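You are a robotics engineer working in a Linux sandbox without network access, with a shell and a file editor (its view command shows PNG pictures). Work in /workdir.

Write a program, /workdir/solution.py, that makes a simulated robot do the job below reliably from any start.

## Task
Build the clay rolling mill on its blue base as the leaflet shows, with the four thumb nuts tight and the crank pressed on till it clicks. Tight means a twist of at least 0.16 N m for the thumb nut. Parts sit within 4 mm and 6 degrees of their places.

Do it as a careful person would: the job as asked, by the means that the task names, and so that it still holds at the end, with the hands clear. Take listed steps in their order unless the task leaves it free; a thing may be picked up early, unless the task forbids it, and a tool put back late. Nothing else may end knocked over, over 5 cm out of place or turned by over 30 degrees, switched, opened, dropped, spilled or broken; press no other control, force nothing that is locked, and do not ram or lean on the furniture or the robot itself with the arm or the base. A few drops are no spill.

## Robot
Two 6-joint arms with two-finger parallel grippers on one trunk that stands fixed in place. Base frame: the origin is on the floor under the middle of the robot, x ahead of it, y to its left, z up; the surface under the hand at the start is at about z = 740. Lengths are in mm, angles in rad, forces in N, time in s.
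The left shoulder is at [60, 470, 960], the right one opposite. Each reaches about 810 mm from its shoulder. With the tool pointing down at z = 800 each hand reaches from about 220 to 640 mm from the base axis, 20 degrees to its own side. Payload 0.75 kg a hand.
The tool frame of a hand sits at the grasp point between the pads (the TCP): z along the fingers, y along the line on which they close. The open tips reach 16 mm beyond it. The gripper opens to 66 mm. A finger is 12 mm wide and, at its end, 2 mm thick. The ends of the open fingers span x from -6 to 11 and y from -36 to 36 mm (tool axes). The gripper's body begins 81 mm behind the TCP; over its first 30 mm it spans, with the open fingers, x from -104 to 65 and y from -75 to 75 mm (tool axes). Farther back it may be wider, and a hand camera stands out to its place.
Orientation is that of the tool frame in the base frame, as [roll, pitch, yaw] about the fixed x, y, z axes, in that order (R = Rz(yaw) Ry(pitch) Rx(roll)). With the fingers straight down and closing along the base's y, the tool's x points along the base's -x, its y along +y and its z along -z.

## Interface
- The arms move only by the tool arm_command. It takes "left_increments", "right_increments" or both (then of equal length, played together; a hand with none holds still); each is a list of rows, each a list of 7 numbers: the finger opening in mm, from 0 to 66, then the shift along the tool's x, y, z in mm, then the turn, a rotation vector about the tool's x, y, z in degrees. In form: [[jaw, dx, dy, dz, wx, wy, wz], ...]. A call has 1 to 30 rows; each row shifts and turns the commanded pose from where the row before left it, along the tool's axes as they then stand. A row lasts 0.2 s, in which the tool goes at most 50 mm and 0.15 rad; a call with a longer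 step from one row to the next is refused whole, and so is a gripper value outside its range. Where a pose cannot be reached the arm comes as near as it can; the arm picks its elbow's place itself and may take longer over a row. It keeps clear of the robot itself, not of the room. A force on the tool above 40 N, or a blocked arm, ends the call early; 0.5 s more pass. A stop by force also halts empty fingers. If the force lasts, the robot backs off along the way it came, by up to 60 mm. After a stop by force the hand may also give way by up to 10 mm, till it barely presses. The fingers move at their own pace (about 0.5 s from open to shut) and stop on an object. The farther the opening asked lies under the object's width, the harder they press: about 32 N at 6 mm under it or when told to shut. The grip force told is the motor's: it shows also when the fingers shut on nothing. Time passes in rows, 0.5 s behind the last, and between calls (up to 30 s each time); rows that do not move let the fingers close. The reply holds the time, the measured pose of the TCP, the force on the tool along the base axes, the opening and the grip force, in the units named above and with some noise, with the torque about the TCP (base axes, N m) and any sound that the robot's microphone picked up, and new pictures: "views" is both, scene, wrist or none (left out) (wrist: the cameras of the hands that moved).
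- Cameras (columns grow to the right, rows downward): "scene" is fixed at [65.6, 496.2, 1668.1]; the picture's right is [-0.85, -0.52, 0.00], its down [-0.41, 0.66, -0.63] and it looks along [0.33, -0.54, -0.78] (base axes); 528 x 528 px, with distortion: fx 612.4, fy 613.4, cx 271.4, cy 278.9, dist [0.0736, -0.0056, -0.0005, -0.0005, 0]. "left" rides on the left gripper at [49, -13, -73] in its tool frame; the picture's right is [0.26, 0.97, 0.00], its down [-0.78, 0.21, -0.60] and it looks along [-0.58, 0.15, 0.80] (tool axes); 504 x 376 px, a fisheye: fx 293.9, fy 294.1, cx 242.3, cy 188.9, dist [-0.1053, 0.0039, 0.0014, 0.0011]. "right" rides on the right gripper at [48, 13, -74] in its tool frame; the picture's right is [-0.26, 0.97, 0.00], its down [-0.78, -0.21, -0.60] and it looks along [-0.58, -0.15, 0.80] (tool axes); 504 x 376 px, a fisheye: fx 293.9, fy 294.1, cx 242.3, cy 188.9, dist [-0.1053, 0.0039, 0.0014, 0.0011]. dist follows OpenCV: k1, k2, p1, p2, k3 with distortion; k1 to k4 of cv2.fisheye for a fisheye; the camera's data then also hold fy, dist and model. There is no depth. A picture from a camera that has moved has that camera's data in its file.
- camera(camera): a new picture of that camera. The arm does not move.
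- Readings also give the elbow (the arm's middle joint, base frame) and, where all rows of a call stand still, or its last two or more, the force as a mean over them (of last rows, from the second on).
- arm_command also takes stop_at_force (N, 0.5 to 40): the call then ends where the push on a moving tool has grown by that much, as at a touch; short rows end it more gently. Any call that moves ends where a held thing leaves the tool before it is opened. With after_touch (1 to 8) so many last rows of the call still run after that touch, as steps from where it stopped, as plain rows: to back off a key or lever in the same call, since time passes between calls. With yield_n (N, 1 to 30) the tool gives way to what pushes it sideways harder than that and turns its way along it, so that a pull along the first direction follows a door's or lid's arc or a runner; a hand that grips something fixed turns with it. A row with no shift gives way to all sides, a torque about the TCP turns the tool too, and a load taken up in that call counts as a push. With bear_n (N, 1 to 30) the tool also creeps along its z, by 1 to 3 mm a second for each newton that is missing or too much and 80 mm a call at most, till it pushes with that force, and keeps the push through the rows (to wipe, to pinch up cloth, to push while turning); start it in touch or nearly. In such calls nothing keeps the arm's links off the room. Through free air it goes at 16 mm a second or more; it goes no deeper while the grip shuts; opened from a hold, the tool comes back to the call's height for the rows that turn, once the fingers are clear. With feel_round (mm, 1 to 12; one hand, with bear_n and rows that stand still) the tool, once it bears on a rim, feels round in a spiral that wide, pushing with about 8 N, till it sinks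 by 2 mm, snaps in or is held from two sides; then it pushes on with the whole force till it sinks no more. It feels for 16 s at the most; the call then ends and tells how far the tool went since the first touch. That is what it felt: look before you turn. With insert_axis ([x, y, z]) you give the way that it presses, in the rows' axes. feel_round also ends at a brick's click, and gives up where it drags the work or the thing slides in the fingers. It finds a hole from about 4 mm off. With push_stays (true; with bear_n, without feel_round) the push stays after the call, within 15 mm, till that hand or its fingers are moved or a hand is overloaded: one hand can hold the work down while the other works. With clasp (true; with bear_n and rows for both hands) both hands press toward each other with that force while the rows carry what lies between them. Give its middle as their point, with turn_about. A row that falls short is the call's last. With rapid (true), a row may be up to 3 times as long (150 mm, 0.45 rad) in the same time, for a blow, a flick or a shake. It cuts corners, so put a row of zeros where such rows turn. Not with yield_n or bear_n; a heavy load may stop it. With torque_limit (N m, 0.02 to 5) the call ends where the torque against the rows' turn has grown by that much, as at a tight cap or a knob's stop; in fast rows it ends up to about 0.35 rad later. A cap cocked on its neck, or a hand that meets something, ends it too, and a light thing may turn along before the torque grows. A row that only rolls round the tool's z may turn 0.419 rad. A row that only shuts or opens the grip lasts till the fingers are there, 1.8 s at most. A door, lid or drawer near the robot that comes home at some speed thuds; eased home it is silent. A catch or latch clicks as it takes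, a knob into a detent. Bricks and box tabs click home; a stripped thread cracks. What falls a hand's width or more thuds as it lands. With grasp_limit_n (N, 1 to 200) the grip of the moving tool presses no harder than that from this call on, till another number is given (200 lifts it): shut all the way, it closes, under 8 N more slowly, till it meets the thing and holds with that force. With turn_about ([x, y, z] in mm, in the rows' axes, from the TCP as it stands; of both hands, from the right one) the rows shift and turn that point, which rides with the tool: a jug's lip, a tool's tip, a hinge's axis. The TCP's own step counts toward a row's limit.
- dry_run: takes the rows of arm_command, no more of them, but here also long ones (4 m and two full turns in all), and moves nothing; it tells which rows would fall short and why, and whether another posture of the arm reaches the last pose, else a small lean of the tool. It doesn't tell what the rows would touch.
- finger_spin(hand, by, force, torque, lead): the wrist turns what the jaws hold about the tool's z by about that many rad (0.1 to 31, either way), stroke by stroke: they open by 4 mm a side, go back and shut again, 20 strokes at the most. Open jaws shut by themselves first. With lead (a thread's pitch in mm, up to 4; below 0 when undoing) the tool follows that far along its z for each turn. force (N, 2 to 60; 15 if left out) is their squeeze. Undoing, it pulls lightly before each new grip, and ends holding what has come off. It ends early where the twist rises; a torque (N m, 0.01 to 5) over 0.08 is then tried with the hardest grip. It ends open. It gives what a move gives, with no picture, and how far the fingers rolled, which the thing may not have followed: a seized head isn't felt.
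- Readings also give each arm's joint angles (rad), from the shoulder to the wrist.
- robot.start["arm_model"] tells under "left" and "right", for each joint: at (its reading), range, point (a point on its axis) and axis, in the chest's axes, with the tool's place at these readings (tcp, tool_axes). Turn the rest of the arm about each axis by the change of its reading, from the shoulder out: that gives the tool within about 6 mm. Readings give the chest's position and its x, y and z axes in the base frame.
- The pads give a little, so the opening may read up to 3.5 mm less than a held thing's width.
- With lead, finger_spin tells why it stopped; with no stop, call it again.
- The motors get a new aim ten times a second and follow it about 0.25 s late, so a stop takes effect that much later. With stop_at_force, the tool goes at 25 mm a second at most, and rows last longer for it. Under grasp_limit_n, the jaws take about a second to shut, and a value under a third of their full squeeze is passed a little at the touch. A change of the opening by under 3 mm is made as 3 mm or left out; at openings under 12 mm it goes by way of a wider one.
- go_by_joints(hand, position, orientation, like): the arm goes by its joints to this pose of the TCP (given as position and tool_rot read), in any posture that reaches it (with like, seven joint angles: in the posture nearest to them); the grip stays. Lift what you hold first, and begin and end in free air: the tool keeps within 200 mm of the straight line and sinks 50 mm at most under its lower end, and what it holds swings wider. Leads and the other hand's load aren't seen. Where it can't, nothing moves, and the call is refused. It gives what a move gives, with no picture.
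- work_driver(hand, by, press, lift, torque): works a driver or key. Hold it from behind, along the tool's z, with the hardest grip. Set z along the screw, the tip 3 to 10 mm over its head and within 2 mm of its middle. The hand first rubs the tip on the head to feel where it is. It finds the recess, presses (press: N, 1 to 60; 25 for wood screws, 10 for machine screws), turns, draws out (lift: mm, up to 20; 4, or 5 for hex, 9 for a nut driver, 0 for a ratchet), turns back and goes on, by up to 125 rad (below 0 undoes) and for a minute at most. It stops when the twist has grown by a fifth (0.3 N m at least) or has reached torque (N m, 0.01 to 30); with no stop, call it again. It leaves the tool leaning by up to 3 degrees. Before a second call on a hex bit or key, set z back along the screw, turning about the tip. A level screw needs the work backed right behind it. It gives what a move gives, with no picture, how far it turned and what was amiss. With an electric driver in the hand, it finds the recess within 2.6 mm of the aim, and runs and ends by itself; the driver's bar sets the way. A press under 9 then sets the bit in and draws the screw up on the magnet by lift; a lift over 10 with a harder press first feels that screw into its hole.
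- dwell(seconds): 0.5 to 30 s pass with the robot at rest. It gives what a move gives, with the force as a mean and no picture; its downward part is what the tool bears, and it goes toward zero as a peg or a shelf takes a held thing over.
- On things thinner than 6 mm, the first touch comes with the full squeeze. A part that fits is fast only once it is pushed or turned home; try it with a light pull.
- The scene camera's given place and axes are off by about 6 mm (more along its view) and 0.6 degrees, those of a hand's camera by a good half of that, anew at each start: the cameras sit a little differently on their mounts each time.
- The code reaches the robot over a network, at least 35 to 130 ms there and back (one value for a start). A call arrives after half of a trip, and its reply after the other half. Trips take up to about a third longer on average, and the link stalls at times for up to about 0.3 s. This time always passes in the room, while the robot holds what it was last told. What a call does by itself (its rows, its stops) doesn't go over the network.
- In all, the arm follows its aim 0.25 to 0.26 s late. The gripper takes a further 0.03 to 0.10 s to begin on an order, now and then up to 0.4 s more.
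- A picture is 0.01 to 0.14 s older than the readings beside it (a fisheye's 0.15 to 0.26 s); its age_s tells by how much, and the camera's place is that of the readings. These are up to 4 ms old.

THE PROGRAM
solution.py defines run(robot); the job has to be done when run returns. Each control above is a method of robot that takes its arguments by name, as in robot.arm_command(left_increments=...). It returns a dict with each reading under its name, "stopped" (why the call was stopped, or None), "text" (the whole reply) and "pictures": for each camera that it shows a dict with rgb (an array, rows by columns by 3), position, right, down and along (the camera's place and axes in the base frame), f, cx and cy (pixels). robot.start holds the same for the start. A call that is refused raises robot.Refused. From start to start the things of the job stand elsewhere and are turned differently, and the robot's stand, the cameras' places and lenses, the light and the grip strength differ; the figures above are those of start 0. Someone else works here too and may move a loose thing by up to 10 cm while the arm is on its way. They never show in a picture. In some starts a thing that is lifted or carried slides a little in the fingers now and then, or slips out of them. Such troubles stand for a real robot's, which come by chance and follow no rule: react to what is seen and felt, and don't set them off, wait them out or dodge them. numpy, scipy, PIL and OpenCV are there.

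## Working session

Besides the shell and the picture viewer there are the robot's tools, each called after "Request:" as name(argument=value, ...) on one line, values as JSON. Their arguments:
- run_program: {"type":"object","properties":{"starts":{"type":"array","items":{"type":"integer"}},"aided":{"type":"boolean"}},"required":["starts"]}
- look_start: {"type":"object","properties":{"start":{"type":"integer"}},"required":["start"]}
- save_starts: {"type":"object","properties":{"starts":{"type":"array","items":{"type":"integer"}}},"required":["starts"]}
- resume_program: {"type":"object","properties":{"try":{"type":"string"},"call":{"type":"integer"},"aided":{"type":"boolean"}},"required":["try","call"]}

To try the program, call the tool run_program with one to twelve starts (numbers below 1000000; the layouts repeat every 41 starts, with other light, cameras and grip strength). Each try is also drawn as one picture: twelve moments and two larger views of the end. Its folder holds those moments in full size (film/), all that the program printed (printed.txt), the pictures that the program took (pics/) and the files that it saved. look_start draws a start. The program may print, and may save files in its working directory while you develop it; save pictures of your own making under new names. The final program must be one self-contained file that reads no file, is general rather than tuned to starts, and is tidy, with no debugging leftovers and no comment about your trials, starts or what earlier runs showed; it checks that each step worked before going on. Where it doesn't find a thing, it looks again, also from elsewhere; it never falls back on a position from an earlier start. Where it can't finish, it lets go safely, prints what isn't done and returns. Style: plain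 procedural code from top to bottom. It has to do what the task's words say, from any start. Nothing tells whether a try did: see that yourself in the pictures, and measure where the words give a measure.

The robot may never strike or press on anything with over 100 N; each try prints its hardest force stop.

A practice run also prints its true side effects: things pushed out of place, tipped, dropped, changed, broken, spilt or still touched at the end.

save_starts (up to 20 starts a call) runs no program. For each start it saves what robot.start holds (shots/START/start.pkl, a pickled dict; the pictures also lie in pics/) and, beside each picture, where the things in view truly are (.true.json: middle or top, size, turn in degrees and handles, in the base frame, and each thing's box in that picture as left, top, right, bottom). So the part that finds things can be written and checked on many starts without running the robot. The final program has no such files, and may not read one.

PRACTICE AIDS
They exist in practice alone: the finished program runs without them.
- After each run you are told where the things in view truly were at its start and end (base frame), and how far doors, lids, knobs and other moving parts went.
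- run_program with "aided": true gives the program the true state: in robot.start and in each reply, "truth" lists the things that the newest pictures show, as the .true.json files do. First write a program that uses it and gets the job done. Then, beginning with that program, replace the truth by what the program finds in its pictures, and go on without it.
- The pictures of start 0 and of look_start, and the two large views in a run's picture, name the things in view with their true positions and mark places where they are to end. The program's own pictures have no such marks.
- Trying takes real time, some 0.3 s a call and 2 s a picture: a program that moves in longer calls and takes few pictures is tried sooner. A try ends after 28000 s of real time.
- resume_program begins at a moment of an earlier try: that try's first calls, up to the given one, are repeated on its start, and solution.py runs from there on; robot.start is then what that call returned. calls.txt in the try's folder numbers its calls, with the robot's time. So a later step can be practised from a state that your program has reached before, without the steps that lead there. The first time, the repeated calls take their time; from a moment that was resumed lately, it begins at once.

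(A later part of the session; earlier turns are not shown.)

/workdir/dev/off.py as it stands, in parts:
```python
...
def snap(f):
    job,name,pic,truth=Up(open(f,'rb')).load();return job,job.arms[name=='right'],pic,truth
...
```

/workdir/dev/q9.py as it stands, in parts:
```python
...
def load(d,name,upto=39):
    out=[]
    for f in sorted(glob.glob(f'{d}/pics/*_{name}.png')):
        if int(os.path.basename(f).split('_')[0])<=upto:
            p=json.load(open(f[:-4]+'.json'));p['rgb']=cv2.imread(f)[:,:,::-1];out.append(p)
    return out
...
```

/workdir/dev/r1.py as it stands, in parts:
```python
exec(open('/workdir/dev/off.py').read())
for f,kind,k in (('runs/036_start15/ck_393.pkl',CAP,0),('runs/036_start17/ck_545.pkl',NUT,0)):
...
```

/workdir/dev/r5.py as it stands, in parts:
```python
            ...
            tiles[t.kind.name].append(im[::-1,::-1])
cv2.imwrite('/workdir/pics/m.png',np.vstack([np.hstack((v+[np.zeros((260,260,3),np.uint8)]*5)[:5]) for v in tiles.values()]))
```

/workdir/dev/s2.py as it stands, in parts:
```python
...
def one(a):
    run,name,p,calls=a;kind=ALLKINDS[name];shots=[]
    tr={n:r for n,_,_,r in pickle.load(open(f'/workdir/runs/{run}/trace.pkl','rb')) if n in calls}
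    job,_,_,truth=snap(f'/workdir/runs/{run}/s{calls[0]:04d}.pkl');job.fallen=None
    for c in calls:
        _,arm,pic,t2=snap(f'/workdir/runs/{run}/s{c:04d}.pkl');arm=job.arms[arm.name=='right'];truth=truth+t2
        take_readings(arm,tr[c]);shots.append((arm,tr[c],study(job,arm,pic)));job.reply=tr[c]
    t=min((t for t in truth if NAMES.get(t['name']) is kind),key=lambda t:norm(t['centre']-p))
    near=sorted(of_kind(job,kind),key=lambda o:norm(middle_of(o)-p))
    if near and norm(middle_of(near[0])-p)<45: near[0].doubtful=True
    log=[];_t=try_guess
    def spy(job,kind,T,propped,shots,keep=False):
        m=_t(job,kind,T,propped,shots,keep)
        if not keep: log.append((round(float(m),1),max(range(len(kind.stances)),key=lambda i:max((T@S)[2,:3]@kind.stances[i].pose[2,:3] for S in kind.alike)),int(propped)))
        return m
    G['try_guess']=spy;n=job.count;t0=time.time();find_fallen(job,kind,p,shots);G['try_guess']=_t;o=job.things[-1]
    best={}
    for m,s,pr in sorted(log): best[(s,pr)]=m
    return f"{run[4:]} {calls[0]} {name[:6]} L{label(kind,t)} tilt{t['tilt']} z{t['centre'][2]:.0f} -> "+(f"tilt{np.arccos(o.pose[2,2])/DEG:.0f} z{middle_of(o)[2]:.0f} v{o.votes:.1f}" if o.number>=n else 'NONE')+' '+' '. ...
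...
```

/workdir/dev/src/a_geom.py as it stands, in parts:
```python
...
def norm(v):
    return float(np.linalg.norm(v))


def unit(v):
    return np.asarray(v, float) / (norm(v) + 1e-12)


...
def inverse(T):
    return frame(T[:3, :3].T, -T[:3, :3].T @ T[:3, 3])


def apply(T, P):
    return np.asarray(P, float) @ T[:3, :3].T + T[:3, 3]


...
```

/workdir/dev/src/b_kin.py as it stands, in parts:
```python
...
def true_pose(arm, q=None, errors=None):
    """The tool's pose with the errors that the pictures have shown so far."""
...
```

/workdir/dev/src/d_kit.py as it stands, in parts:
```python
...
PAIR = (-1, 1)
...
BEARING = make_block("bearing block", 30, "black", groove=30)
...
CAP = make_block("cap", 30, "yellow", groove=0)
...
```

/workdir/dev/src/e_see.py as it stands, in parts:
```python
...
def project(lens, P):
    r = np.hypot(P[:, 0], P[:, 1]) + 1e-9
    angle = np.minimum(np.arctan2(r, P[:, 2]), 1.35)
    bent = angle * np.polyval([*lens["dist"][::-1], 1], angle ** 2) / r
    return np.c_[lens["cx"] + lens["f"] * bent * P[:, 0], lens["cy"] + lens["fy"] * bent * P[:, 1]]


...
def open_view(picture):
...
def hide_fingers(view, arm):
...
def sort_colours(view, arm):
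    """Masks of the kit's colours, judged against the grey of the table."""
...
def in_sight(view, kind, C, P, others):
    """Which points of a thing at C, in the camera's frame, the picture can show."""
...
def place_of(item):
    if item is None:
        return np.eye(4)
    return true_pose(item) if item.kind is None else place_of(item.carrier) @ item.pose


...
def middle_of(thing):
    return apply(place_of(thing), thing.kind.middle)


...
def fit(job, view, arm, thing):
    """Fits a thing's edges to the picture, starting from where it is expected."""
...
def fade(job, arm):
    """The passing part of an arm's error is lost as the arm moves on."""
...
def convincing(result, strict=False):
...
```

```bash
cd /workdir; for s in 6 14; do echo == $s; grep -E "DROP|STATE|MOVED|FALLEN|TROUBLE|GAVE|Traceback|Error" runs/039_start$s/out.txt | sed 's/  */ /g' | cut -c1-190; done
```

```text
== 6
[ 135] DROP thumb nut [487.8 107.9 790.8] [-0.2 -0.4 0.9]
[ 146] FALLEN thumb nut [439. 85. 755.] thumb nut#161@[438. 95. 755.]up[-1. 0.2 -0. ]v0.0 [(10.8, 0, 1), (8.4, 0, 1), (6.3, 10, 0), (6.0, 9, 1)]
[ 146] STATE thumb nut#161@[438. 95. 755.]up[-1. 0.2 -0. ]v0.0 (9, [441.0, 86.0, 753.0], 179.0, 90)
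[ 166] MOVED thumb nut#161@[298. 261. 754.]up[-0.9 0.5 0. ]v0.0 (7, [298.0, 268.0, 753.0], 30.0, 90)
[ 166] STATE thumb nut#161@[298. 261. 754.]up[-0.9 0.5 0. ]v0.0 (7, [298.0, 268.0, 753.0], 30.0, 90)
[ 170] TROUBLE the left arm is held up
[ 176] FALLEN thumb nut [294. 269. 754.] thumb nut#193@[299. 261. 753.]up[-1. 0. -0.]v0.0 [(10.1, 0, 0), (10.1, 0, 0), (10.0, 0, 1), (9.8, 1, 1)]
[ 176] STATE thumb nut#193@[299. 261. 753.]up[-1. 0. -0.]v0.0 (7, [298.0, 268.0, 753.0], 30.0, 90)
[ 180] TROUBLE the left arm is held up
[ 186] FALLEN thumb nut [294. 269. 753.] thumb nut#218@[299. 261. 754.]up[-1. 0. -0.]v0.0 [(10.3, 0, 0), (10.3, 0, 0), (10.2, 0, 1), (10.1, 0, 1)]
[ 186] STATE thumb nut#218@[299. 261. 754.]up[-1. 0. -0.]v0.0 (7, [298.0, 268.0, 753.0], 30.0, 90)
[ 190] TROUBLE the left arm is held up
[ 196] FALLEN thumb nut [295. 269. 754.] thumb nut#242@[299. 261. 753.]up[-1. 0. -0.]v0.0 [(10.1, 0, 0), (10.1, 0, 0), (9.6, 0, 1), (7.0, 0, 0)]
[ 196] STATE thumb nut#242@[299. 261. 753.]up[-1. 0. -0.]v0.0 (7, [298.0, 268.0, 753.0], 30.0, 90)
[ 223] MOVED thumb nut#242@[500. 402. 740.]up[-0. 0. 1.]v0.0 (5, [503.0, 399.0, 749.0], 163.0, 0)
[ 223] STATE thumb nut#242@[500. 402. 740.]up[-0. 0. 1.]v0.0 (5, [503.0, 399.0, 749.0], 163.0, 0)
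[ 226] TROUBLE the feed board is not where it was
[ 226] GAVE UP the feed board is not where it was
[ 238] DROP cap [ 406.3 -294.9 804.1] [ 0.5 -0.4 0.7]
[ 248] FALLEN cap [ 378. -368. 755.] cap#296@[ 374. -383. 751.]up[0. 1. 0.]v2.9 [(11.3, 0, 0), (11.3, 0, 0), (11.2, 0, 0), (6.9, 0, 1)]
[ 248] STATE cap#296@[ 374. -383. 751.]up[0. 1. 0.]v2.9 (17, [378.0, -366.0, 750.0], 68.0, 90)
[ 269] MOVED bearing block#98@[ 441. -259. 740.] (124, [378.0, -366.0, 750.0], 68.0, 90)
[ 269] STATE cap#296@[ 374. -383. 750.]up[-0. 1. 0.]v4.9 (18, [378.0, -366.0, 750.0], 68.0, 90)
[ 291] MOVED cap#296@[ 381. -340. 779.]up[-1. 0. 0.]v7.0 (16, [395.0, -331.0, 779.0], 119.0, 90)
[ 291] STATE cap#296@[ 381. -340. 779.]up[-1. 0. 0.]v7.0 (16, [395.0, -331.0, 779.0], 119.0, 90)
[ 310] MOVED cap#296@[ 378. -337. 740.]up[ 0. -0. 1.]v7.0 (3, [377.0, -335.0, 755.0], -180.0, 0)
[ 310] STATE cap#296@[ 378. -337. 740.]up[ 0. -0. 1.]v7.0 (3, [377.0, -335.0, 755.0], -180.0, 0)
[ 323] DROP bearing block [495.1 -2.2 773.6] [0.4 0.1 0.9]
[ 334] FALLEN bearing block [491. -8. 755.] bearing block#341@[491. -8. 770.]up[ 0. 0. -1.]v0.3 [(11.1, 10, 0), (11.1, 10, 0), (11.0, 9, 0), (11.0, -9, 0)]
[ 334] STATE bearing block#341@[491. -8. 770.]up[ 0. 0. -1.]v0.3 (1, [492.0, -8.0, 755.0], -38.0, 0)
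[ 337] TROUBLE the bearing block is not where it was
[ 344] FALLEN bearing block [491. -8. 755.] bearing block#366@[491. -8. 770.]up[ 0. -0. -1.]v0.2 [(11.0, 9, 0), (11.0, 9, 0), (11.0, 9, 0), (10.9, -9, 0)]
[ 344] STATE bearing block#366@[491. -8. 770.]up[ 0. -0. -1.]v0.2 (1, [492.0, -8.0, 755.0], -38.0, 0)
[ 367] MOVED bearing block#366@[ 403. -219. 770.]up[ 0. 0. -1.]v0.2 (2, [403.0, -217.0, 755.0], -1.0, 0)
[ 367] STATE bearing block#366@[ 403. -219. 770.]up[ 0. 0. -1.]v0.2 (2, [403.0, -217.0, 755.0], -1.0, 0)
[ 383] MOVED bearing block#366@[ 402. -226. 779.]up[ 1. -0. -0.]v0.2 (15, [416.0, -231.0, 779.0], -118.0, 90)
[ 383] STATE bearing block#366@[ 402. -226. 779.]up[ 1. -0. -0.]v0.2 (15, [416.0, -231.0, 779.0], -118.0, 90)
[ 404] MOVED bearing block#366@[ 416. -238. 740.]up[-0. 0. 1.]v0.2 (2, [416.0, -236.0, 755.0], -119.0, 180)
[ 404] STATE bearing block#366@[ 416. -238. 740.]up[-0. 0. 1.]v0.2 (2, [416.0, -236.0, 755.0], -119.0, 180)
[ 423] DROP thumb nut [483.5 49.5 796.9] [-0.5 -0. 0.9]
[ 433] FALLEN thumb nut [483. 47. 749.] thumb nut#392@[483. 47. 740.]up[0. 0. 1.]v0.0 [(11.2, 10, 0), (11.0, 9, 1), (10.2, -9, 0), (10.2, -9, 0)]
[ 433] STATE thumb nut#242@[500. 402. 740.]up[-0. 0. 1.]v0.0 (4, [503.0, 399.0, 749.0], 163.0, 0)
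[ 433] STATE thumb nut#392@[483. 47. 740.]up[0. 0. 1.]v0.0 (1, [484.0, 47.0, 749.0], -23.0, 0)
[ 450] DROP spacer [338.8 311.6 799.7] [0.5 0.5 0.7]
[ 460] FALLEN spacer [300. 321. 755.] spacer#423@[284. 310. 751.]up[0. 1. 0.]v0.0 [(11.4, 0, 0), (11.4, 0, 0), (11.3, 0, 0), (7.3, 0, 1)]
[ 460] STATE spacer#423@[284. 310. 751.]up[0. 1. 0.]v0.0 (22, [303.0, 320.0, 750.0], -142.0, 90)
[ 488] MOVED spacer#423@[341. 277. 779.]up[-1. 0. 0.]v0.0 (21, [360.0, 268.0, 779.0], -122.0, 90)
[ 488] STATE spacer#423@[341. 277. 779.]up[-1. 0. 0.]v0.0 (21, [360.0, 268.0, 779.0], -122.0, 90)
[ 512] MOVED spacer#423@[387. 280. 740.]up[0. 0. 1.]v0.0 (3, [390.0, 280.0, 758.0], 180.0, 180)
[ 512] STATE spacer#423@[387. 280. 740.]up[0. 0. 1.]v0.0 (3, [390.0, 280.0, 758.0], 180.0, 180)
[ 528] DROP feed board [488.4 6.1 793.6] [ 0.1 -0.6 0.8]
[ 536] FALLEN feed board [ 482. -125. 775.] feed board#456@[ 482. -125. 740.]up[-0. -0. 1.]v0.0 [(11.1, 10, 0), (11.1, 9, 0), (11.0, 9, 0), (10.8, 9, 1)]
[ 547] FALLEN feed board [446. -1. 755.] feed board#484@[483. 8. 752.]up[-0.9 -0.1 0.4]v0.0 [(11.4, 3, 1), (11.3, 3, 1), (11.3, 2, 1), (3.0, -9, 1)]
[ 547] STATE feed board#484@[483. 8. 752.]up[-0.9 -0.1 0.4]v0.0 (31, [452.0, 2.0, 765.0], 97.0, 68)
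[ 547] STATE feed board#456@[ 482. -125. 740.]up[-0. -0. 1.]v0.0 (1, [483.0, -125.0, 775.0], 166.0, 0)
[ 575] MOVED feed board#484@[561. 462. 740.]up[0. 0. 1.]v0.0 (5, [565.0, 458.0, 775.0], -31.0, 0)
[ 575] STATE feed board#484@[561. 462. 740.]up[0. 0. 1.]v0.0 (5, [565.0, 458.0, 775.0], -31.0, 0)
[ 575] STATE feed board#456@[ 482. -125. 740.]up[-0. -0. 1.]v0.0 (1, [483.0, -125.0, 775.0], 166.0, 0)
[ 590] DROP thumb nut [324.3 341.7 787.7] [ 0.2 -0.4 0.9]
[ 600] FALLEN thumb nut [312. 346. 749.] thumb nut#512@[313. 347. 740.]up[-0. -0. 1.]v0.0 [(8.2, 9, 0), (5.9, 9, 1), (5.8, 6, 1), (5.7, 6, 1)]
[ 600] STATE thumb nut#512@[313. 347. 740.]up[-0. -0. 1.]v0.0 (7, [319.0, 344.0, 752.0], 121.0, 52)
[ 600] STATE thumb nut#392@[483. 48. 740.]up[ 0. -0. 1.]v0.0 (5, [486.0, 52.0, 749.0], -22.0, 0)
[ 613] DROP cap [406. 417.7 800.2] [ 0.6 -0.1 0.8]
[ 623] FALLEN cap [437. 461. 755.] cap#554@[424. 469. 751.]up[0. 1. 0.]v3.0 [(11.6, 0, 0), (11.6, 0, 0), (11.6, 0, 0), (11.3, 0, 1)]
[ 623] STATE cap#554@[424. 469. 751.]up[0. 1. 0.]v3.0 (20, [442.0, 460.0, 750.0], 154.0, 90)
[ 623] STATE cap#296@[ 378. -337. 740.]up[-0. -0. 1.]v10.7 (2, [377.0, -335.0, 755.0], -180.0, 0)
[ 646] MOVED cap#554@[412. 460. 778.]up[ 1. -0. 0.]v5.1 (19, [431.0, 460.0, 779.0], 96.0, 90)
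[ 646] STATE cap#554@[412. 460. 778.]up[ 1. -0. 0.]v5.1 (19, [431.0, 460.0, 779.0], 96.0, 90)
[ 646] STATE cap#296@[ 378. -337. 740.]up[-0. -0. 1.]v10.7 (2, [377.0, -335.0, 755.0], -180.0, 0)
[ 669] MOVED cap#554@[424. 462. 740.]up[-0. -0. 1.]v6.7 (5, [428.0, 459.0, 755.0], 30.0, 0)
[ 669] STATE cap#554@[424. 462. 740.]up[-0. -0. 1.]v6.7 (5, [428.0, 459.0, 755.0], 30.0, 0)
[ 669] STATE cap#296@[ 378. -337. 740.]up[-0. -0. 1.]v10.7 (2, [377.0, -335.0, 755.0], -180.0, 0)
[ 681] TROUBLE the fingers do not get round the bearing block
[ 681] GAVE UP the fingers do not get round the bearing block
== 14
[ 144] DROP thumb nut [477.8 388. 792.2] [0.6 0.4 0.7]
[ 160] FALLEN thumb nut [564. 193. 755.] None [(2.7, -2, 1), (0.0, 10, 0), (0.0, 9, 1), (0.0, 6, 1)]
[ 233] GAVE UP no thumb nut is in sight
[ 243] DROP feed board [479. 29.9 798.9] [0.1 0.7 0.7]
[ 255] FALLEN feed board [544. 10. 755.] feed board#200@[487. 22. 767.]up[0. 0.9 0.4]v0.0 [(7.5, 4, 0), (7.5, 4, 0), (7.3, 5, 1), (7.2, 4, 1)]
[ 255] STATE feed board#200@[487. 22. 767.]up[0. 0.9 0.4]v0.0 (31, [508.0, -1.0, 781.0], 142.0, 64)
[ 263] FALLEN feed board [512. 3. 782.] feed board#225@[487. 22. 766.]up[-0. 0.9 0.4]v0.0 [(11.3, 4, 0), (11.3, 4, 0), (11.3, 4, 0), (10.9, 4, 1)]
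[ 263] STATE feed board#225@[487. 22. 766.]up[-0. 0.9 0.4]v0.0 (31, [508.0, -1.0, 781.0], 142.0, 64)
[ 271] FALLEN feed board [512. 3. 781.] feed board#250@[487. 22. 766.]up[-0. 0.9 0.4]v0.0 [(11.5, 4, 0), (11.5, 4, 0), (11.4, 4, 0), (11.0, 4, 1)]
[ 271] STATE feed board#250@[487. 22. 766.]up[-0. 0.9 0.4]v0.0 (31, [508.0, -1.0, 781.0], 142.0, 64)
[ 279] FALLEN feed board [512. 3. 781.] feed board#275@[487. 22. 766.]up[0. 0.9 0.4]v0.0 [(11.3, 4, 0), (11.3, 4, 0), (11.3, 4, 0), (10.9, 4, 1)]
[ 279] STATE feed board#275@[487. 22. 766.]up[0. 0.9 0.4]v0.0 (31, [508.0, -1.0, 781.0], 142.0, 64)
[ 287] FALLEN feed board [512. 3. 781.] feed board#300@[488. 22. 766.]up[-0. 0.9 0.4]v0.0 [(11.3, 4, 0), (11.2, 4, 0), (11.2, 4, 0), (10.9, 4, 1)]
[ 287] STATE feed board#300@[488. 22. 766.]up[-0. 0.9 0.4]v0.0 (31, [508.0, -1.0, 781.0], 142.0, 64)
[ 295] FALLEN feed board [512. 3. 781.] feed board#325@[487. 22. 766.]up[-0. 0.9 0.4]v0.0 [(11.0, 4, 0), (11.0, 4, 0), (11.0, 4, 0), (10.5, 4, 1)]
[ 295] STATE feed board#325@[487. 22. 766.]up[-0. 0.9 0.4]v0.0 (31, [508.0, -1.0, 781.0], 142.0, 64)
[ 295] GAVE UP NO WAY
[ 297] TROUBLE the cap is not where it was
[ 297] GAVE UP the cap is not where it was
[ 312] DROP bearing block [354.8 428.4 795.6] [-0.2 -0.7 0.7]
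[ 322] FALLEN bearing block [369. 422. 755.] bearing block#362@[375. 436. 751.]up[0. 1. 0.]v2.3 [(10.4, 0, 0), (10.4, 0, 0), (10.4, 0, 0), (10.2, 0, 1)]
[ 322] STATE bearing block#362@[375. 436. 751.]up[0. 1. 0.]v2.3 (22, [376.0, 414.0, 750.0], -85.0, 90)
[ 342] MOVED bearing block#362@[381. 419. 779.]up[ 1. 0. -0.]v4.2 (15, [396.0, 416.0, 779.0], 89.0, 90)
[ 342] STATE bearing block#362@[381. 419. 779.]up[ 1. 0. -0.]v4.2 (15, [396.0, 416.0, 779.0], 89.0, 90)
[ 361] MOVED bearing block#362@[456. 381. 740.]up[ 0. -0. 1.]v3.3 (7, [452.0, 375.0, 755.0], 28.0, 0)
[ 361] STATE bearing block#362@[456. 381. 740.]up[ 0. -0. 1.]v3.3 (7, [452.0, 375.0, 755.0], 28.0, 0)
[ 377] DROP thumb nut [ 492.4 -143.5 797.9] [ 0.4 -0.5 0.8]
[ 387] FALLEN thumb nut [ 486. -146. 749.] thumb nut#389@[ 486. -145. 740.]up[ 0. -0. 1.]v0.0 [(11.3, 10, 0), (11.1, 9, 1), (10.2, -9, 0), (10.0, -9, 0)]
[ 387] STATE thumb nut#389@[ 486. -145. 740.]up[ 0. -0. 1.]v0.0 (5, [482.0, -148.0, 749.0], 102.0, 0)
[ 398] DROP spacer [333.9 391. 794.7] [-0.2 0.5 0.9]
[ 408] FALLEN spacer [356. 387. 759.] spacer#413@[356. 387. 740.]up[-0. -0. 1.]v0.0 [(11.6, 10, 0), (11.6, 9, 0), (11.6, 9, 0), (11.3, 9, 1)]
[ 408] STATE spacer#413@[356. 387. 740.]up[-0. -0. 1.]v0.0 (6, [354.0, 381.0, 758.0], -130.0, 0)
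[ 420] DROP feed board [ 432.7 -178.6 797.5] [0.5 0.1 0.9]
[ 431] FALLEN feed board [512. 2. 781.] feed board#438@[487. 22. 766.]up[-0. 0.9 0.4]v0.0 [(11.1, 4, 0), (11.1, 4, 0), (11.1, 4, 0), (10.7, 4, 1)]
[ 440] FALLEN feed board [ 416. -203. 755.] feed board#463@[ 407. -171. 750.]up[-0.9 0. 0.3]v0.0 [(11.3, 3, 0), (11.2, 3, 0), (11.2, 3, 0), (10.9, 3, 1)]
[ 440] STATE feed board#438@[487. 22. 766.]up[-0. 0.9 0.4]v0.0 (31, [508.0, -1.0, 781.0], 142.0, 64)
[ 440] STATE feed board#463@[ 407. -171. 750.]up[-0.9 0. 0.3]v0.0 (35, [408.0, -206.0, 760.0], -172.0, 71)
[ 449] FALLEN feed board [512. 3. 782.] feed board#488@[487. 22. 766.]up[-0. 0.9 0.4]v0.0 [(10.9, 4, 0), (10.9, 4, 0), (10.9, 4, 0), (7.0, 4, 1)]
[ 449] STATE feed board#488@[487. 22. 766.]up[-0. 0.9 0.4]v0.0 (31, [508.0, -1.0, 781.0], 142.0, 64)
[ 449] STATE feed board#463@[ 407. -171. 750.]up[-0.9 0. 0.3]v0.0 (35, [408.0, -206.0, 760.0], -172.0, 71)
[ 456] FALLEN feed board [512. 3. 781.] feed board#513@[487. 22. 766.]up[-0. 0.9 0.4]v0.0 [(11.0, 4, 0), (11.0, 4, 0), (10.9, 4, 0), (10.7, 4, 1)]
[ 456] STATE feed board#513@[487. 22. 766.]up[-0. 0.9 0.4]v0.0 (31, [508.0, -1.0, 781.0], 142.0, 64)
[ 456] STATE feed board#463@[ 407. -171. 750.]up[-0.9 0. 0.3]v0.0 (35, [408.0, -206.0, 760.0], -172.0, 71)
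[ 465] FALLEN feed board [512. 3. 782.] feed board#538@[487. 22. 766.]up[0. 0.9 0.4]v0.0 [(11.3, 4, 0), (11.3, 4, 0), (11.2, 4, 0), (10.9, 4, 1)]
[ 465] STATE feed board#538@[487. 22. 766.]up[0. 0.9 0.4]v0.0 (31, [508.0, -1.0, 781.0], 142.0, 64)
[ 465] STATE feed board#463@[ 407. -171. 750.]up[-0.9 0. 0.3]v0.0 (35, [408.0, -206.0, 760.0], -172.0, 71)
[ 472] FALLEN feed board [512. 3. 782.] feed board#563@[487. 22. 766.]up[-0. 0.9 0.4]v0.0 [(11.2, 4, 0), (11.2, 4, 0), (11.2, 4, 0), (10.9, 4, 1)]
[ 472] STATE feed board#563@[487. 22. 766.]up[-0. 0.9 0.4]v0.0 (31, [508.0, -1.0, 781.0], 142.0, 64)
[ 472] STATE feed board#463@[ 407. -171. 750.]up[-0.9 0. 0.3]v0.0 (35, [408.0, -206.0, 760.0], -172.0, 71)
[ 480] FALLEN feed board [512. 3. 781.] feed board#588@[488. 22. 766.]up[-0. 0.9 0.4]v0.0 [(11.2, 4, 0), (11.2, 4, 0), (11.2, 4, 0), (10.8, 4, 1)]
[ 480] STATE feed board#588@[488. 22. 766.]up[-0. 0.9 0.4]v0.0 (31, [508.0, -1.0, 781.0], 142.0, 64)
[ 480] STATE feed board#463@[ 407. -171. 750.]up[-0.9 0. 0.3]v0.0 (35, [408.0, -206.0, 760.0], -172.0, 71)
[ 480] GAVE UP NO WAY
[ 498] DROP thumb nut [383.7 150. 790.9] [ 0.5 -0.3 0.8]
[ 508] FALLEN thumb nut [375. 148. 749.] thumb nut#612@[384. 150. 746.]up[-0.8 0. 0.6]v0.0 [(11.1, 6, 0), (10.8, 6, 1), (10.3, 0, 1), (9.0, 9, 0)]
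[ 508] STATE thumb nut#612@[384. 150. 746.]up[-0.8 0. 0.6]v0.0 (10, [375.0, 145.0, 752.0], -95.0, 52)
[ 508] STATE thumb nut#389@[ 486. -146. 740.]up[-0. -0. 1.]v0.0 (4, [482.0, -148.0, 749.0], 102.0, 0)
[ 532] MOVED thumb nut#612@[378. 160. 740.]up[0. 0. 1.]v0.0 (5, [376.0, 156.0, 749.0], -113.0, 0)
[ 532] STATE thumb nut#612@[378. 160. 740.]up[0. 0. 1.]v0.0 (5, [376.0, 156.0, 749.0], -113.0, 0)
[ 532] STATE thumb nut#389@[ 486. -146. 740.]up[-0. -0. 1.]v0.0 (4, [482.0, -148.0, 749.0], 102.0, 0)
[ 545] DROP cap [316.4 276.5 800.5] [0.5 0.3 0.8]
[ 554] FALLEN cap [626. -92. 755.] cap#642@[626. -91. 741.]up[ 0. -0. 1.]v0.7 [(7.6, -9, 0), (7.5, 10, 0), (7.5, 10, 0), (7.5, 9, 0)]
[ 563] FALLEN cap [304. 284. 755.] cap#681@[292. 274. 751.]up[-0. -1. 0.]v2.9 [(11.2, 0, 0), (11.1, 0, 0), (11.1, 0, 0), (11.0, 1, 1)]
[ 563] STATE cap#681@[292. 274. 751.]up[-0. -1. 0.]v2.9 (12, [303.0, 280.0, 750.0], 79.0, 90)
[ 563] STATE cap#642@[626. -91. 741.]up[ 0. -0. 1.]v0.7 (7, [620.0, -95.0, 755.0], -163.0, 0)
[ 581] MOVED cap#681@[321. 259. 778.]up[ 1. 0. -0.]v5.0 (20, [325.0, 240.0, 779.0], 30.0, 90)
[ 581] STATE cap#681@[321. 259. 778.]up[ 1. 0. -0.]v5.0 (20, [325.0, 240.0, 779.0], 30.0, 90)
[ 581] STATE cap#642@[626. -91. 741.]up[ 0. -0. 1.]v0.7 (7, [620.0, -95.0, 755.0], -163.0, 0)
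[ 600] MOVED cap#681@[338. 259. 740.]up[-0. -0. 1.]v5.0 (5, [336.0, 255.0, 755.0], -61.0, 0)
[ 600] STATE cap#681@[338. 259. 740.]up[-0. -0. 1.]v5.0 (5, [336.0, 255.0, 755.0], -61.0, 0)
[ 600] STATE cap#642@[626. -91. 741.]up[ 0. -0. 1.]v0.7 (7, [620.0, -95.0, 755.0], -163.0, 0)
[ 612] DROP bearing block [500.4 345.8 790. ] [-0.8 -0.2 0.6]
[ 622] FALLEN bearing block [517. 386. 755.] bearing block#707@[517. 387. 770.]up[-0. -0. -1.]v0.8 [(10.2, 10, 0), (10.2, 9, 0), (10.2, 9, 0), (10.1, -9, 0)]
[ 622] STATE bearing block#707@[517. 387. 770.]up[-0. -0. -1.]v0.8 (7, [515.0, 380.0, 755.0], 105.0, 0)
[ 646] MOVED bearing block#707@[518. 375. 779.]up[-1. -0. -0.]v0.6 (20, [515.0, 355.0, 779.0], 0.0, 90)
[ 646] STATE bearing block#707@[518. 375. 779.]up[-1. -0. -0.]v0.6 (20, [515.0, 355.0, 779.0], 0.0, 90)
[ 667] MOVED bearing block#707@[524. 379. 740.]up[0. 0. 1.]v1.1 (7, [521.0, 373.0, 755.0], 120.0, 180)
[ 667] STATE bearing block#707@[524. 379. 740.]up[0. 0. 1.]v1.1 (7, [521.0, 373.0, 755.0], 120.0, 180)
```

```bash
cd /workdir; cat dev/off.py | head -60; ls runs/039_start6/f*.pkl runs/039_start14/f*.pkl | tr '\n' ' '
```

```text
import glob,pickle,sys,time,json
exec(''.join(open(f).read() for f in sorted(glob.glob('/workdir/dev/src/[a-y]*.py'))))
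np.set_printoptions(suppress=True,linewidth=170,precision=2)
NAMES={'rolling mill base':BASE,'bearing block':BEARING,'spacer block':SPACER,'cap block':CAP,'idle roller':IDLER,'drive roller':DRIVER,'feed board':BOARD,'thumb nut':NUT,'hand crank':CRANK,'roller rest':REST}
def tpose(t):
    k=NAMES[t['name']];c=np.array(t['centre']);y=t['yaw']*DEG
    if k in(IDLER,DRIVER): return frame(turn(Z*(y+np.pi)),c)@shift([0,10*(k is DRIVER),0])
    if k is CRANK: return frame(turn(Z*y),c)@shift([-22.5,27,0])
    return frame(turn(Z*(y+np.pi/2)),[c[0],c[1],740])
def alltruth(log):
    T={}
    for r in log:
        tr=r.get('truth',[]);tr=tr['things'] if isinstance(tr,dict) else tr
        for t in tr:
            if t['name'] in NAMES: T[(t['name'],round(t['centre'][0]/4),round(t['centre'][1]/4))]=t
    return [(NAMES[t['name']],tpose(t)) for t in T.values()]
def newjob(start):
    job=Record(arms=[make_arm(start,h) for h in('left','right')],things=[],count=0,doubt=np.diag(np.tile(ARM_SPREAD,2)**2),looks=0,robot=None,leaflet=(700,0),edge=195,seats=make_seats(),fallen=None,last_place={},base=None,watched=np.zeros(len(GRID)),bare=np.zeros(len(GRID)))
    for a in job.arms: a.mount=find_mount(a,[start['pictures'][a.name]])
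    return job
def overlay(job,view,arm,sc=1.25,things=None):
    im=cv2.resize((255*(view.lens['rgb'][:,:,::-1]/255.)**.75).astype(np.uint8),None,fx=sc,fy=sc,interpolation=cv2.INTER_CUBIC)
    cam=inverse(true_pose(arm)@arm.mount);sc_=[(t,cam@place_of(t)) for t in job.things]
    for t,C in sc_:
        e=outline(t.kind,inverse(C)[:3,3]);e=e[in_sight(view,t.kind,C,e[:,:3],[(o.kind,inverse(D)) for o,D in sc_ if o is not t])]
        if len(e):
            for q in project(view.lens,apply(C,e[:,:3])): cv2.circle(im,tuple(np.round(((q+.5)*sc-.5)*4).astype(int)),3,(255,0,255) if t.seen_at==job.looks else (0,255,255),-1,cv2.LINE_AA,2)
    return im

def topview(job,sc=.55,extra=None,title=''):
    im=np.zeros((65,121,3),np.uint8);im[...]=(255*job.bare/np.maximum(job.watched,1)).reshape(65,121,1)*.7;im[(job.watched==0).reshape(65,121)]=(80,0,0)
    im=cv2.resize(im[::-1,::-1],None,fx=10*sc,fy=10*sc,interpolation=cv2.INTER_NEAREST)
    f=lambda P:np.c_[(605-P[:,1])*sc,(795-P[:,0])*sc]
    col=dict(blue=(200,90,0),green=(0,160,0),red=(0,0,220),orange=(0,120,255),yellow=(0,220,230),wood=(90,150,200),black=(30,30,30),white=(255,255,255))
    for t in sorted(job.things,key=lambda t:-t.kind.radius*(t.kind in(BASE,REST))):
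        for s,r in zip(t.kind.solids,t.kind.rims): cv2.fillConvexPoly(im,cv2.convexHull(f(apply(place_of(t),r)).astype(np.int32)),col.get(s.colour,(90,60,120)))
    if extra is not None:
        for p in f(extra).astype(int): cv2.circle(im,tuple(p),1,(255,0,255),-1)
    cv2.putText(im,title,(5,15),0,.5,(0,255,255));return im
ALLKINDS={k.name:k for k in KINDS+[REST]}
class Up(pickle.Unpickler):
    def persistent_load(s,i): return None if i=='robot' else ALLKINDS[i]
def snap(f):
    job,name,pic,truth=Up(open(f,'rb')).load();return job,job.arms[name=='right'],pic,truth
def ck(f): return Up(open(f,'rb')).load()
runs/039_start14/f0160.pkl runs/039_start14/f0255.pkl runs/039_start14/f0263.pkl runs/039_start14/f0271.pkl runs/039_start14/f0279.pkl runs/039_start14/f0287.pkl runs/039_start14/f0295.pkl runs/039_start14/f0322.pkl runs/039_start14/f0387.pkl runs/039_start14/f0408.pkl runs/039_start14/f0431.pkl runs/039_start14/f0440.pkl runs/039_start14/f0449.pkl runs/039_start14/f0456.pkl runs/039_start14/f0465.pkl runs/039_start14/f0472.pkl runs/039_start14/f0480.pkl runs/039_start14/f0508.pkl runs/039_start14/f0554.pkl runs/039_start14/f0563.pkl runs/039_start14/f0622.pkl runs/039_start6/f0146.pkl runs/039_start6/f0176.pkl runs/039_start6/f0186.pkl runs/039_start6/f0196.pkl runs/039_start6/f0248.pkl runs/039_start6/f0334.pkl runs/039_start6/f0344.pkl runs/039_start6/f0433.pkl runs/039_start6/f0460.pkl runs/039_start6/f0536.pkl runs/039_start6/f0547.pkl runs/039_start6/f0600.pkl runs/039_start6/f0623.pkl 
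```

```bash
cd /workdir; export OMP_NUM_THREADS=1; cat > dev/g1.py <<'E'
exec(open('/workdir/dev/off.py').read())
out=[]
for run,calls in (('039_start6',range(326,335)),('039_start14',range(614,623)),('039_start6',range(400,408)),('039_start14',range(660,669))):
    n=0
    for c in calls:
        f=f'/workdir/runs/{run}/s{c:04d}.pkl'
        if not glob.glob(f): continue
        job,arm,pic,truth=snap(f)
        p={'039_start6':{3:(491,-8),4:(416,-236)}.get(c//100),'039_start14':(517,386) if c<640 else (523,377)}[run]
        cam=inverse(true_pose(arm)@arm.mount); uv=project(pic,apply(cam,np.array([[*p,760]])))[0]
        if not(0<uv[0]<504 and 0<uv[1]<376): continue
        im=cv2.getRectSubPix(np.ascontiguousarray(pic['rgb'][:,:,::-1]),(170,170),tuple(uv))
        im=cv2.resize((255*(im/255.)**.6).astype(np.uint8),(300,300),interpolation=cv2.INTER_CUBIC)[::-1,::-1].copy()
        cv2.putText(im,f'{run[4:]} {c}',(3,12),0,.45,(0,0,255)); out.append(im)
while len(out)%4: out.append(out[0]*0)
cv2.imwrite('/workdir/pics/m.png',np.vstack([np.hstack(out[k:k+4]) for k in range(0,len(out),4)]));print(len(out))
E
python3 dev/g1.py
```

```text
12
```

View /workdir/pics/m.png

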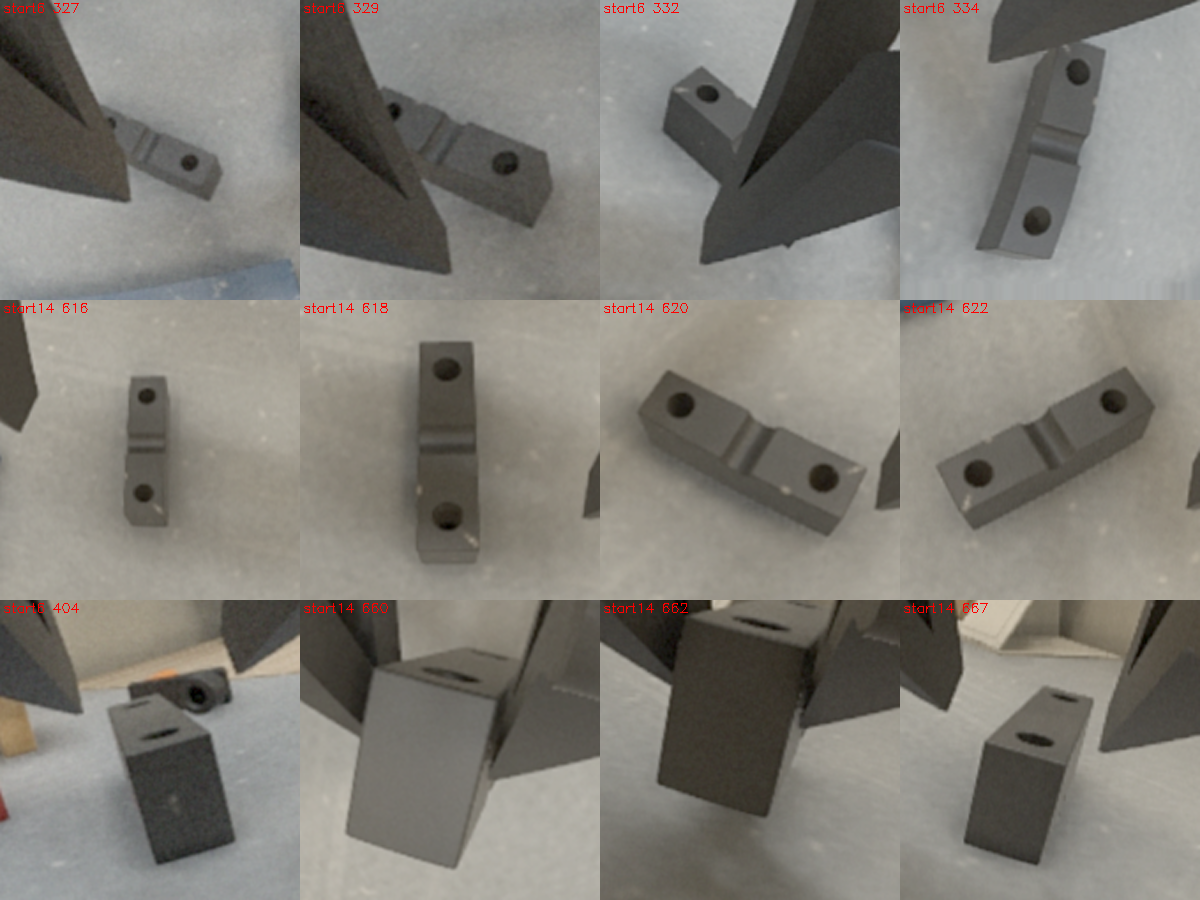

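```bash
cd /workdir; export OMP_NUM_THREADS=1; cat > dev/g2.py <<'E'
exec(open('/workdir/dev/off.py').read())
import random
random.seed(1)
fs=sorted(glob.glob('/workdir/runs/03[56]_*/s*.pkl'))
data=[]
for f in fs:
    try: job,arm,pic,truth=snap(f)
    except Exception as e: continue
    cam=inverse(true_pose(arm)@arm.mount)
    ts=[t for t in job.things if t.kind in(BEARING,CAP) and t.carrier is None and place_of(t)[2,2]>.99 and norm(apply(cam,middle_of(t)))<260 and apply(cam,middle_of(t))[2]>50]
    if not ts or random.random()>.45: continue
    view=open_view(pic);view.known,view.fits=np.zeros_like(view.free),[];hide_fingers(view,arm);sort_colours(view,arm);fade(job,arm)
    for t in ts:
        r=fit(job,view,arm,t)
        if not convincing(r): continue
        g=30 if t.kind is BEARING else 0; d=-1 if g else 1
        faces=[([(y,g) for y in(-4,0,4)],np.array([0,0,-d]))]+[([(s*10,g+d*z) for z in (1.5,2.2,3)],Y*s) for s in PAIR]
        for sign,C in((1,r.C),(-1,r.C@t.kind.twin)):
            for k,(ls,n) in enumerate(faces):
                P=np.array([(x,y,z) for y,z in ls for x in np.linspace(-8,8,17)])
                if in_sight(view,t.kind,C,P,r.others).all():
                    uv=project(pic,apply(C,P)).astype(np.float32)
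                    L=cv2.remap(np.ascontiguousarray(view.tints[...,2]).astype(np.float32),uv[None],None,cv2.INTER_LINEAR).reshape(3,-1)
                    cos=unit(inverse(C)[:3,3]-P.mean(0))@n
                    data.append((t.kind is BEARING,sign,k>0,cos,r.range,np.ptp(np.median(L,0)),np.ptp(L.mean(0)),np.std(L.mean(0)),f))
pickle.dump(data,open('/workdir/dev/g2.pkl','wb'));print(len(data))
E
time timeout 560 python3 dev/g2.py; cat > dev/g3.py <<'E'
import pickle,numpy as np
np.set_printoptions(suppress=True,linewidth=170,precision=3)
d=pickle.load(open('/workdir/dev/g2.pkl','rb'));D=np.array([x[:-1] for x in d],float)
for b in(1,0):
  for side in (0,1):
    for sign in(1,-1):
      for lo,hi in((0,.25),(.25,.5),(.5,1)):
        m=(D[:,0]==b)&(D[:,1]==sign)&(D[:,2]==side)&(D[:,3]>lo)&(D[:,3]<=hi)
        if m.sum(): print('bearing' if b else 'cap','side' if side else 'top','groove' if sign>0 else 'plain',lo,m.sum(),np.percentile(D[m,5],[0,2,10,50,90,98,100]))
E
python3 dev/g3.py
```

```text
547
bearing top groove 0.25 3 [0.466 0.472 0.497 0.62  1.23  1.352 1.383]
bearing top groove 0.5 61 [0.265 0.364 0.469 0.67  0.893 1.056 1.25 ]
bearing side groove 0 44 [0.134 0.147 0.152 0.258 0.367 0.588 0.61 ]
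bearing side groove 0.25 5 [0.445 0.45  0.467 0.502 0.639 0.709 0.726]
bearing side groove 0.5 7 [0.286 0.293 0.318 0.5   0.768 0.781 0.785]
bearing side plain 0 44 [0.034 0.049 0.089 0.159 0.287 0.348 0.386]
bearing side plain 0.25 8 [0.041 0.043 0.047 0.08  0.129 0.138 0.14 ]
bearing side plain 0.5 5 [0.05  0.052 0.063 0.099 0.118 0.124 0.126]
cap top plain 0.25 4 [0.009 0.009 0.01  0.013 0.014 0.014 0.014]
cap top plain 0.5 101 [0.003 0.006 0.009 0.029 0.115 0.174 0.329]
cap side groove 0 69 [0.034 0.043 0.065 0.134 0.314 0.474 0.555]
cap side groove 0.25 30 [0.09  0.1   0.133 0.306 0.476 1.019 1.323]
cap side groove 0.5 34 [0.228 0.324 0.447 0.66  1.129 1.418 1.798]
cap side plain 0 63 [0.022 0.024 0.046 0.086 0.203 0.267 0.281]
cap side plain 0.25 22 [0.016 0.017 0.021 0.049 0.085 0.098 0.104]
cap side plain 0.5 33 [0.006 0.008 0.017 0.039 0.07  0.079 0.08 ]
real	0m22.832s
user	0m17.245s
sys	0m2.649s
```

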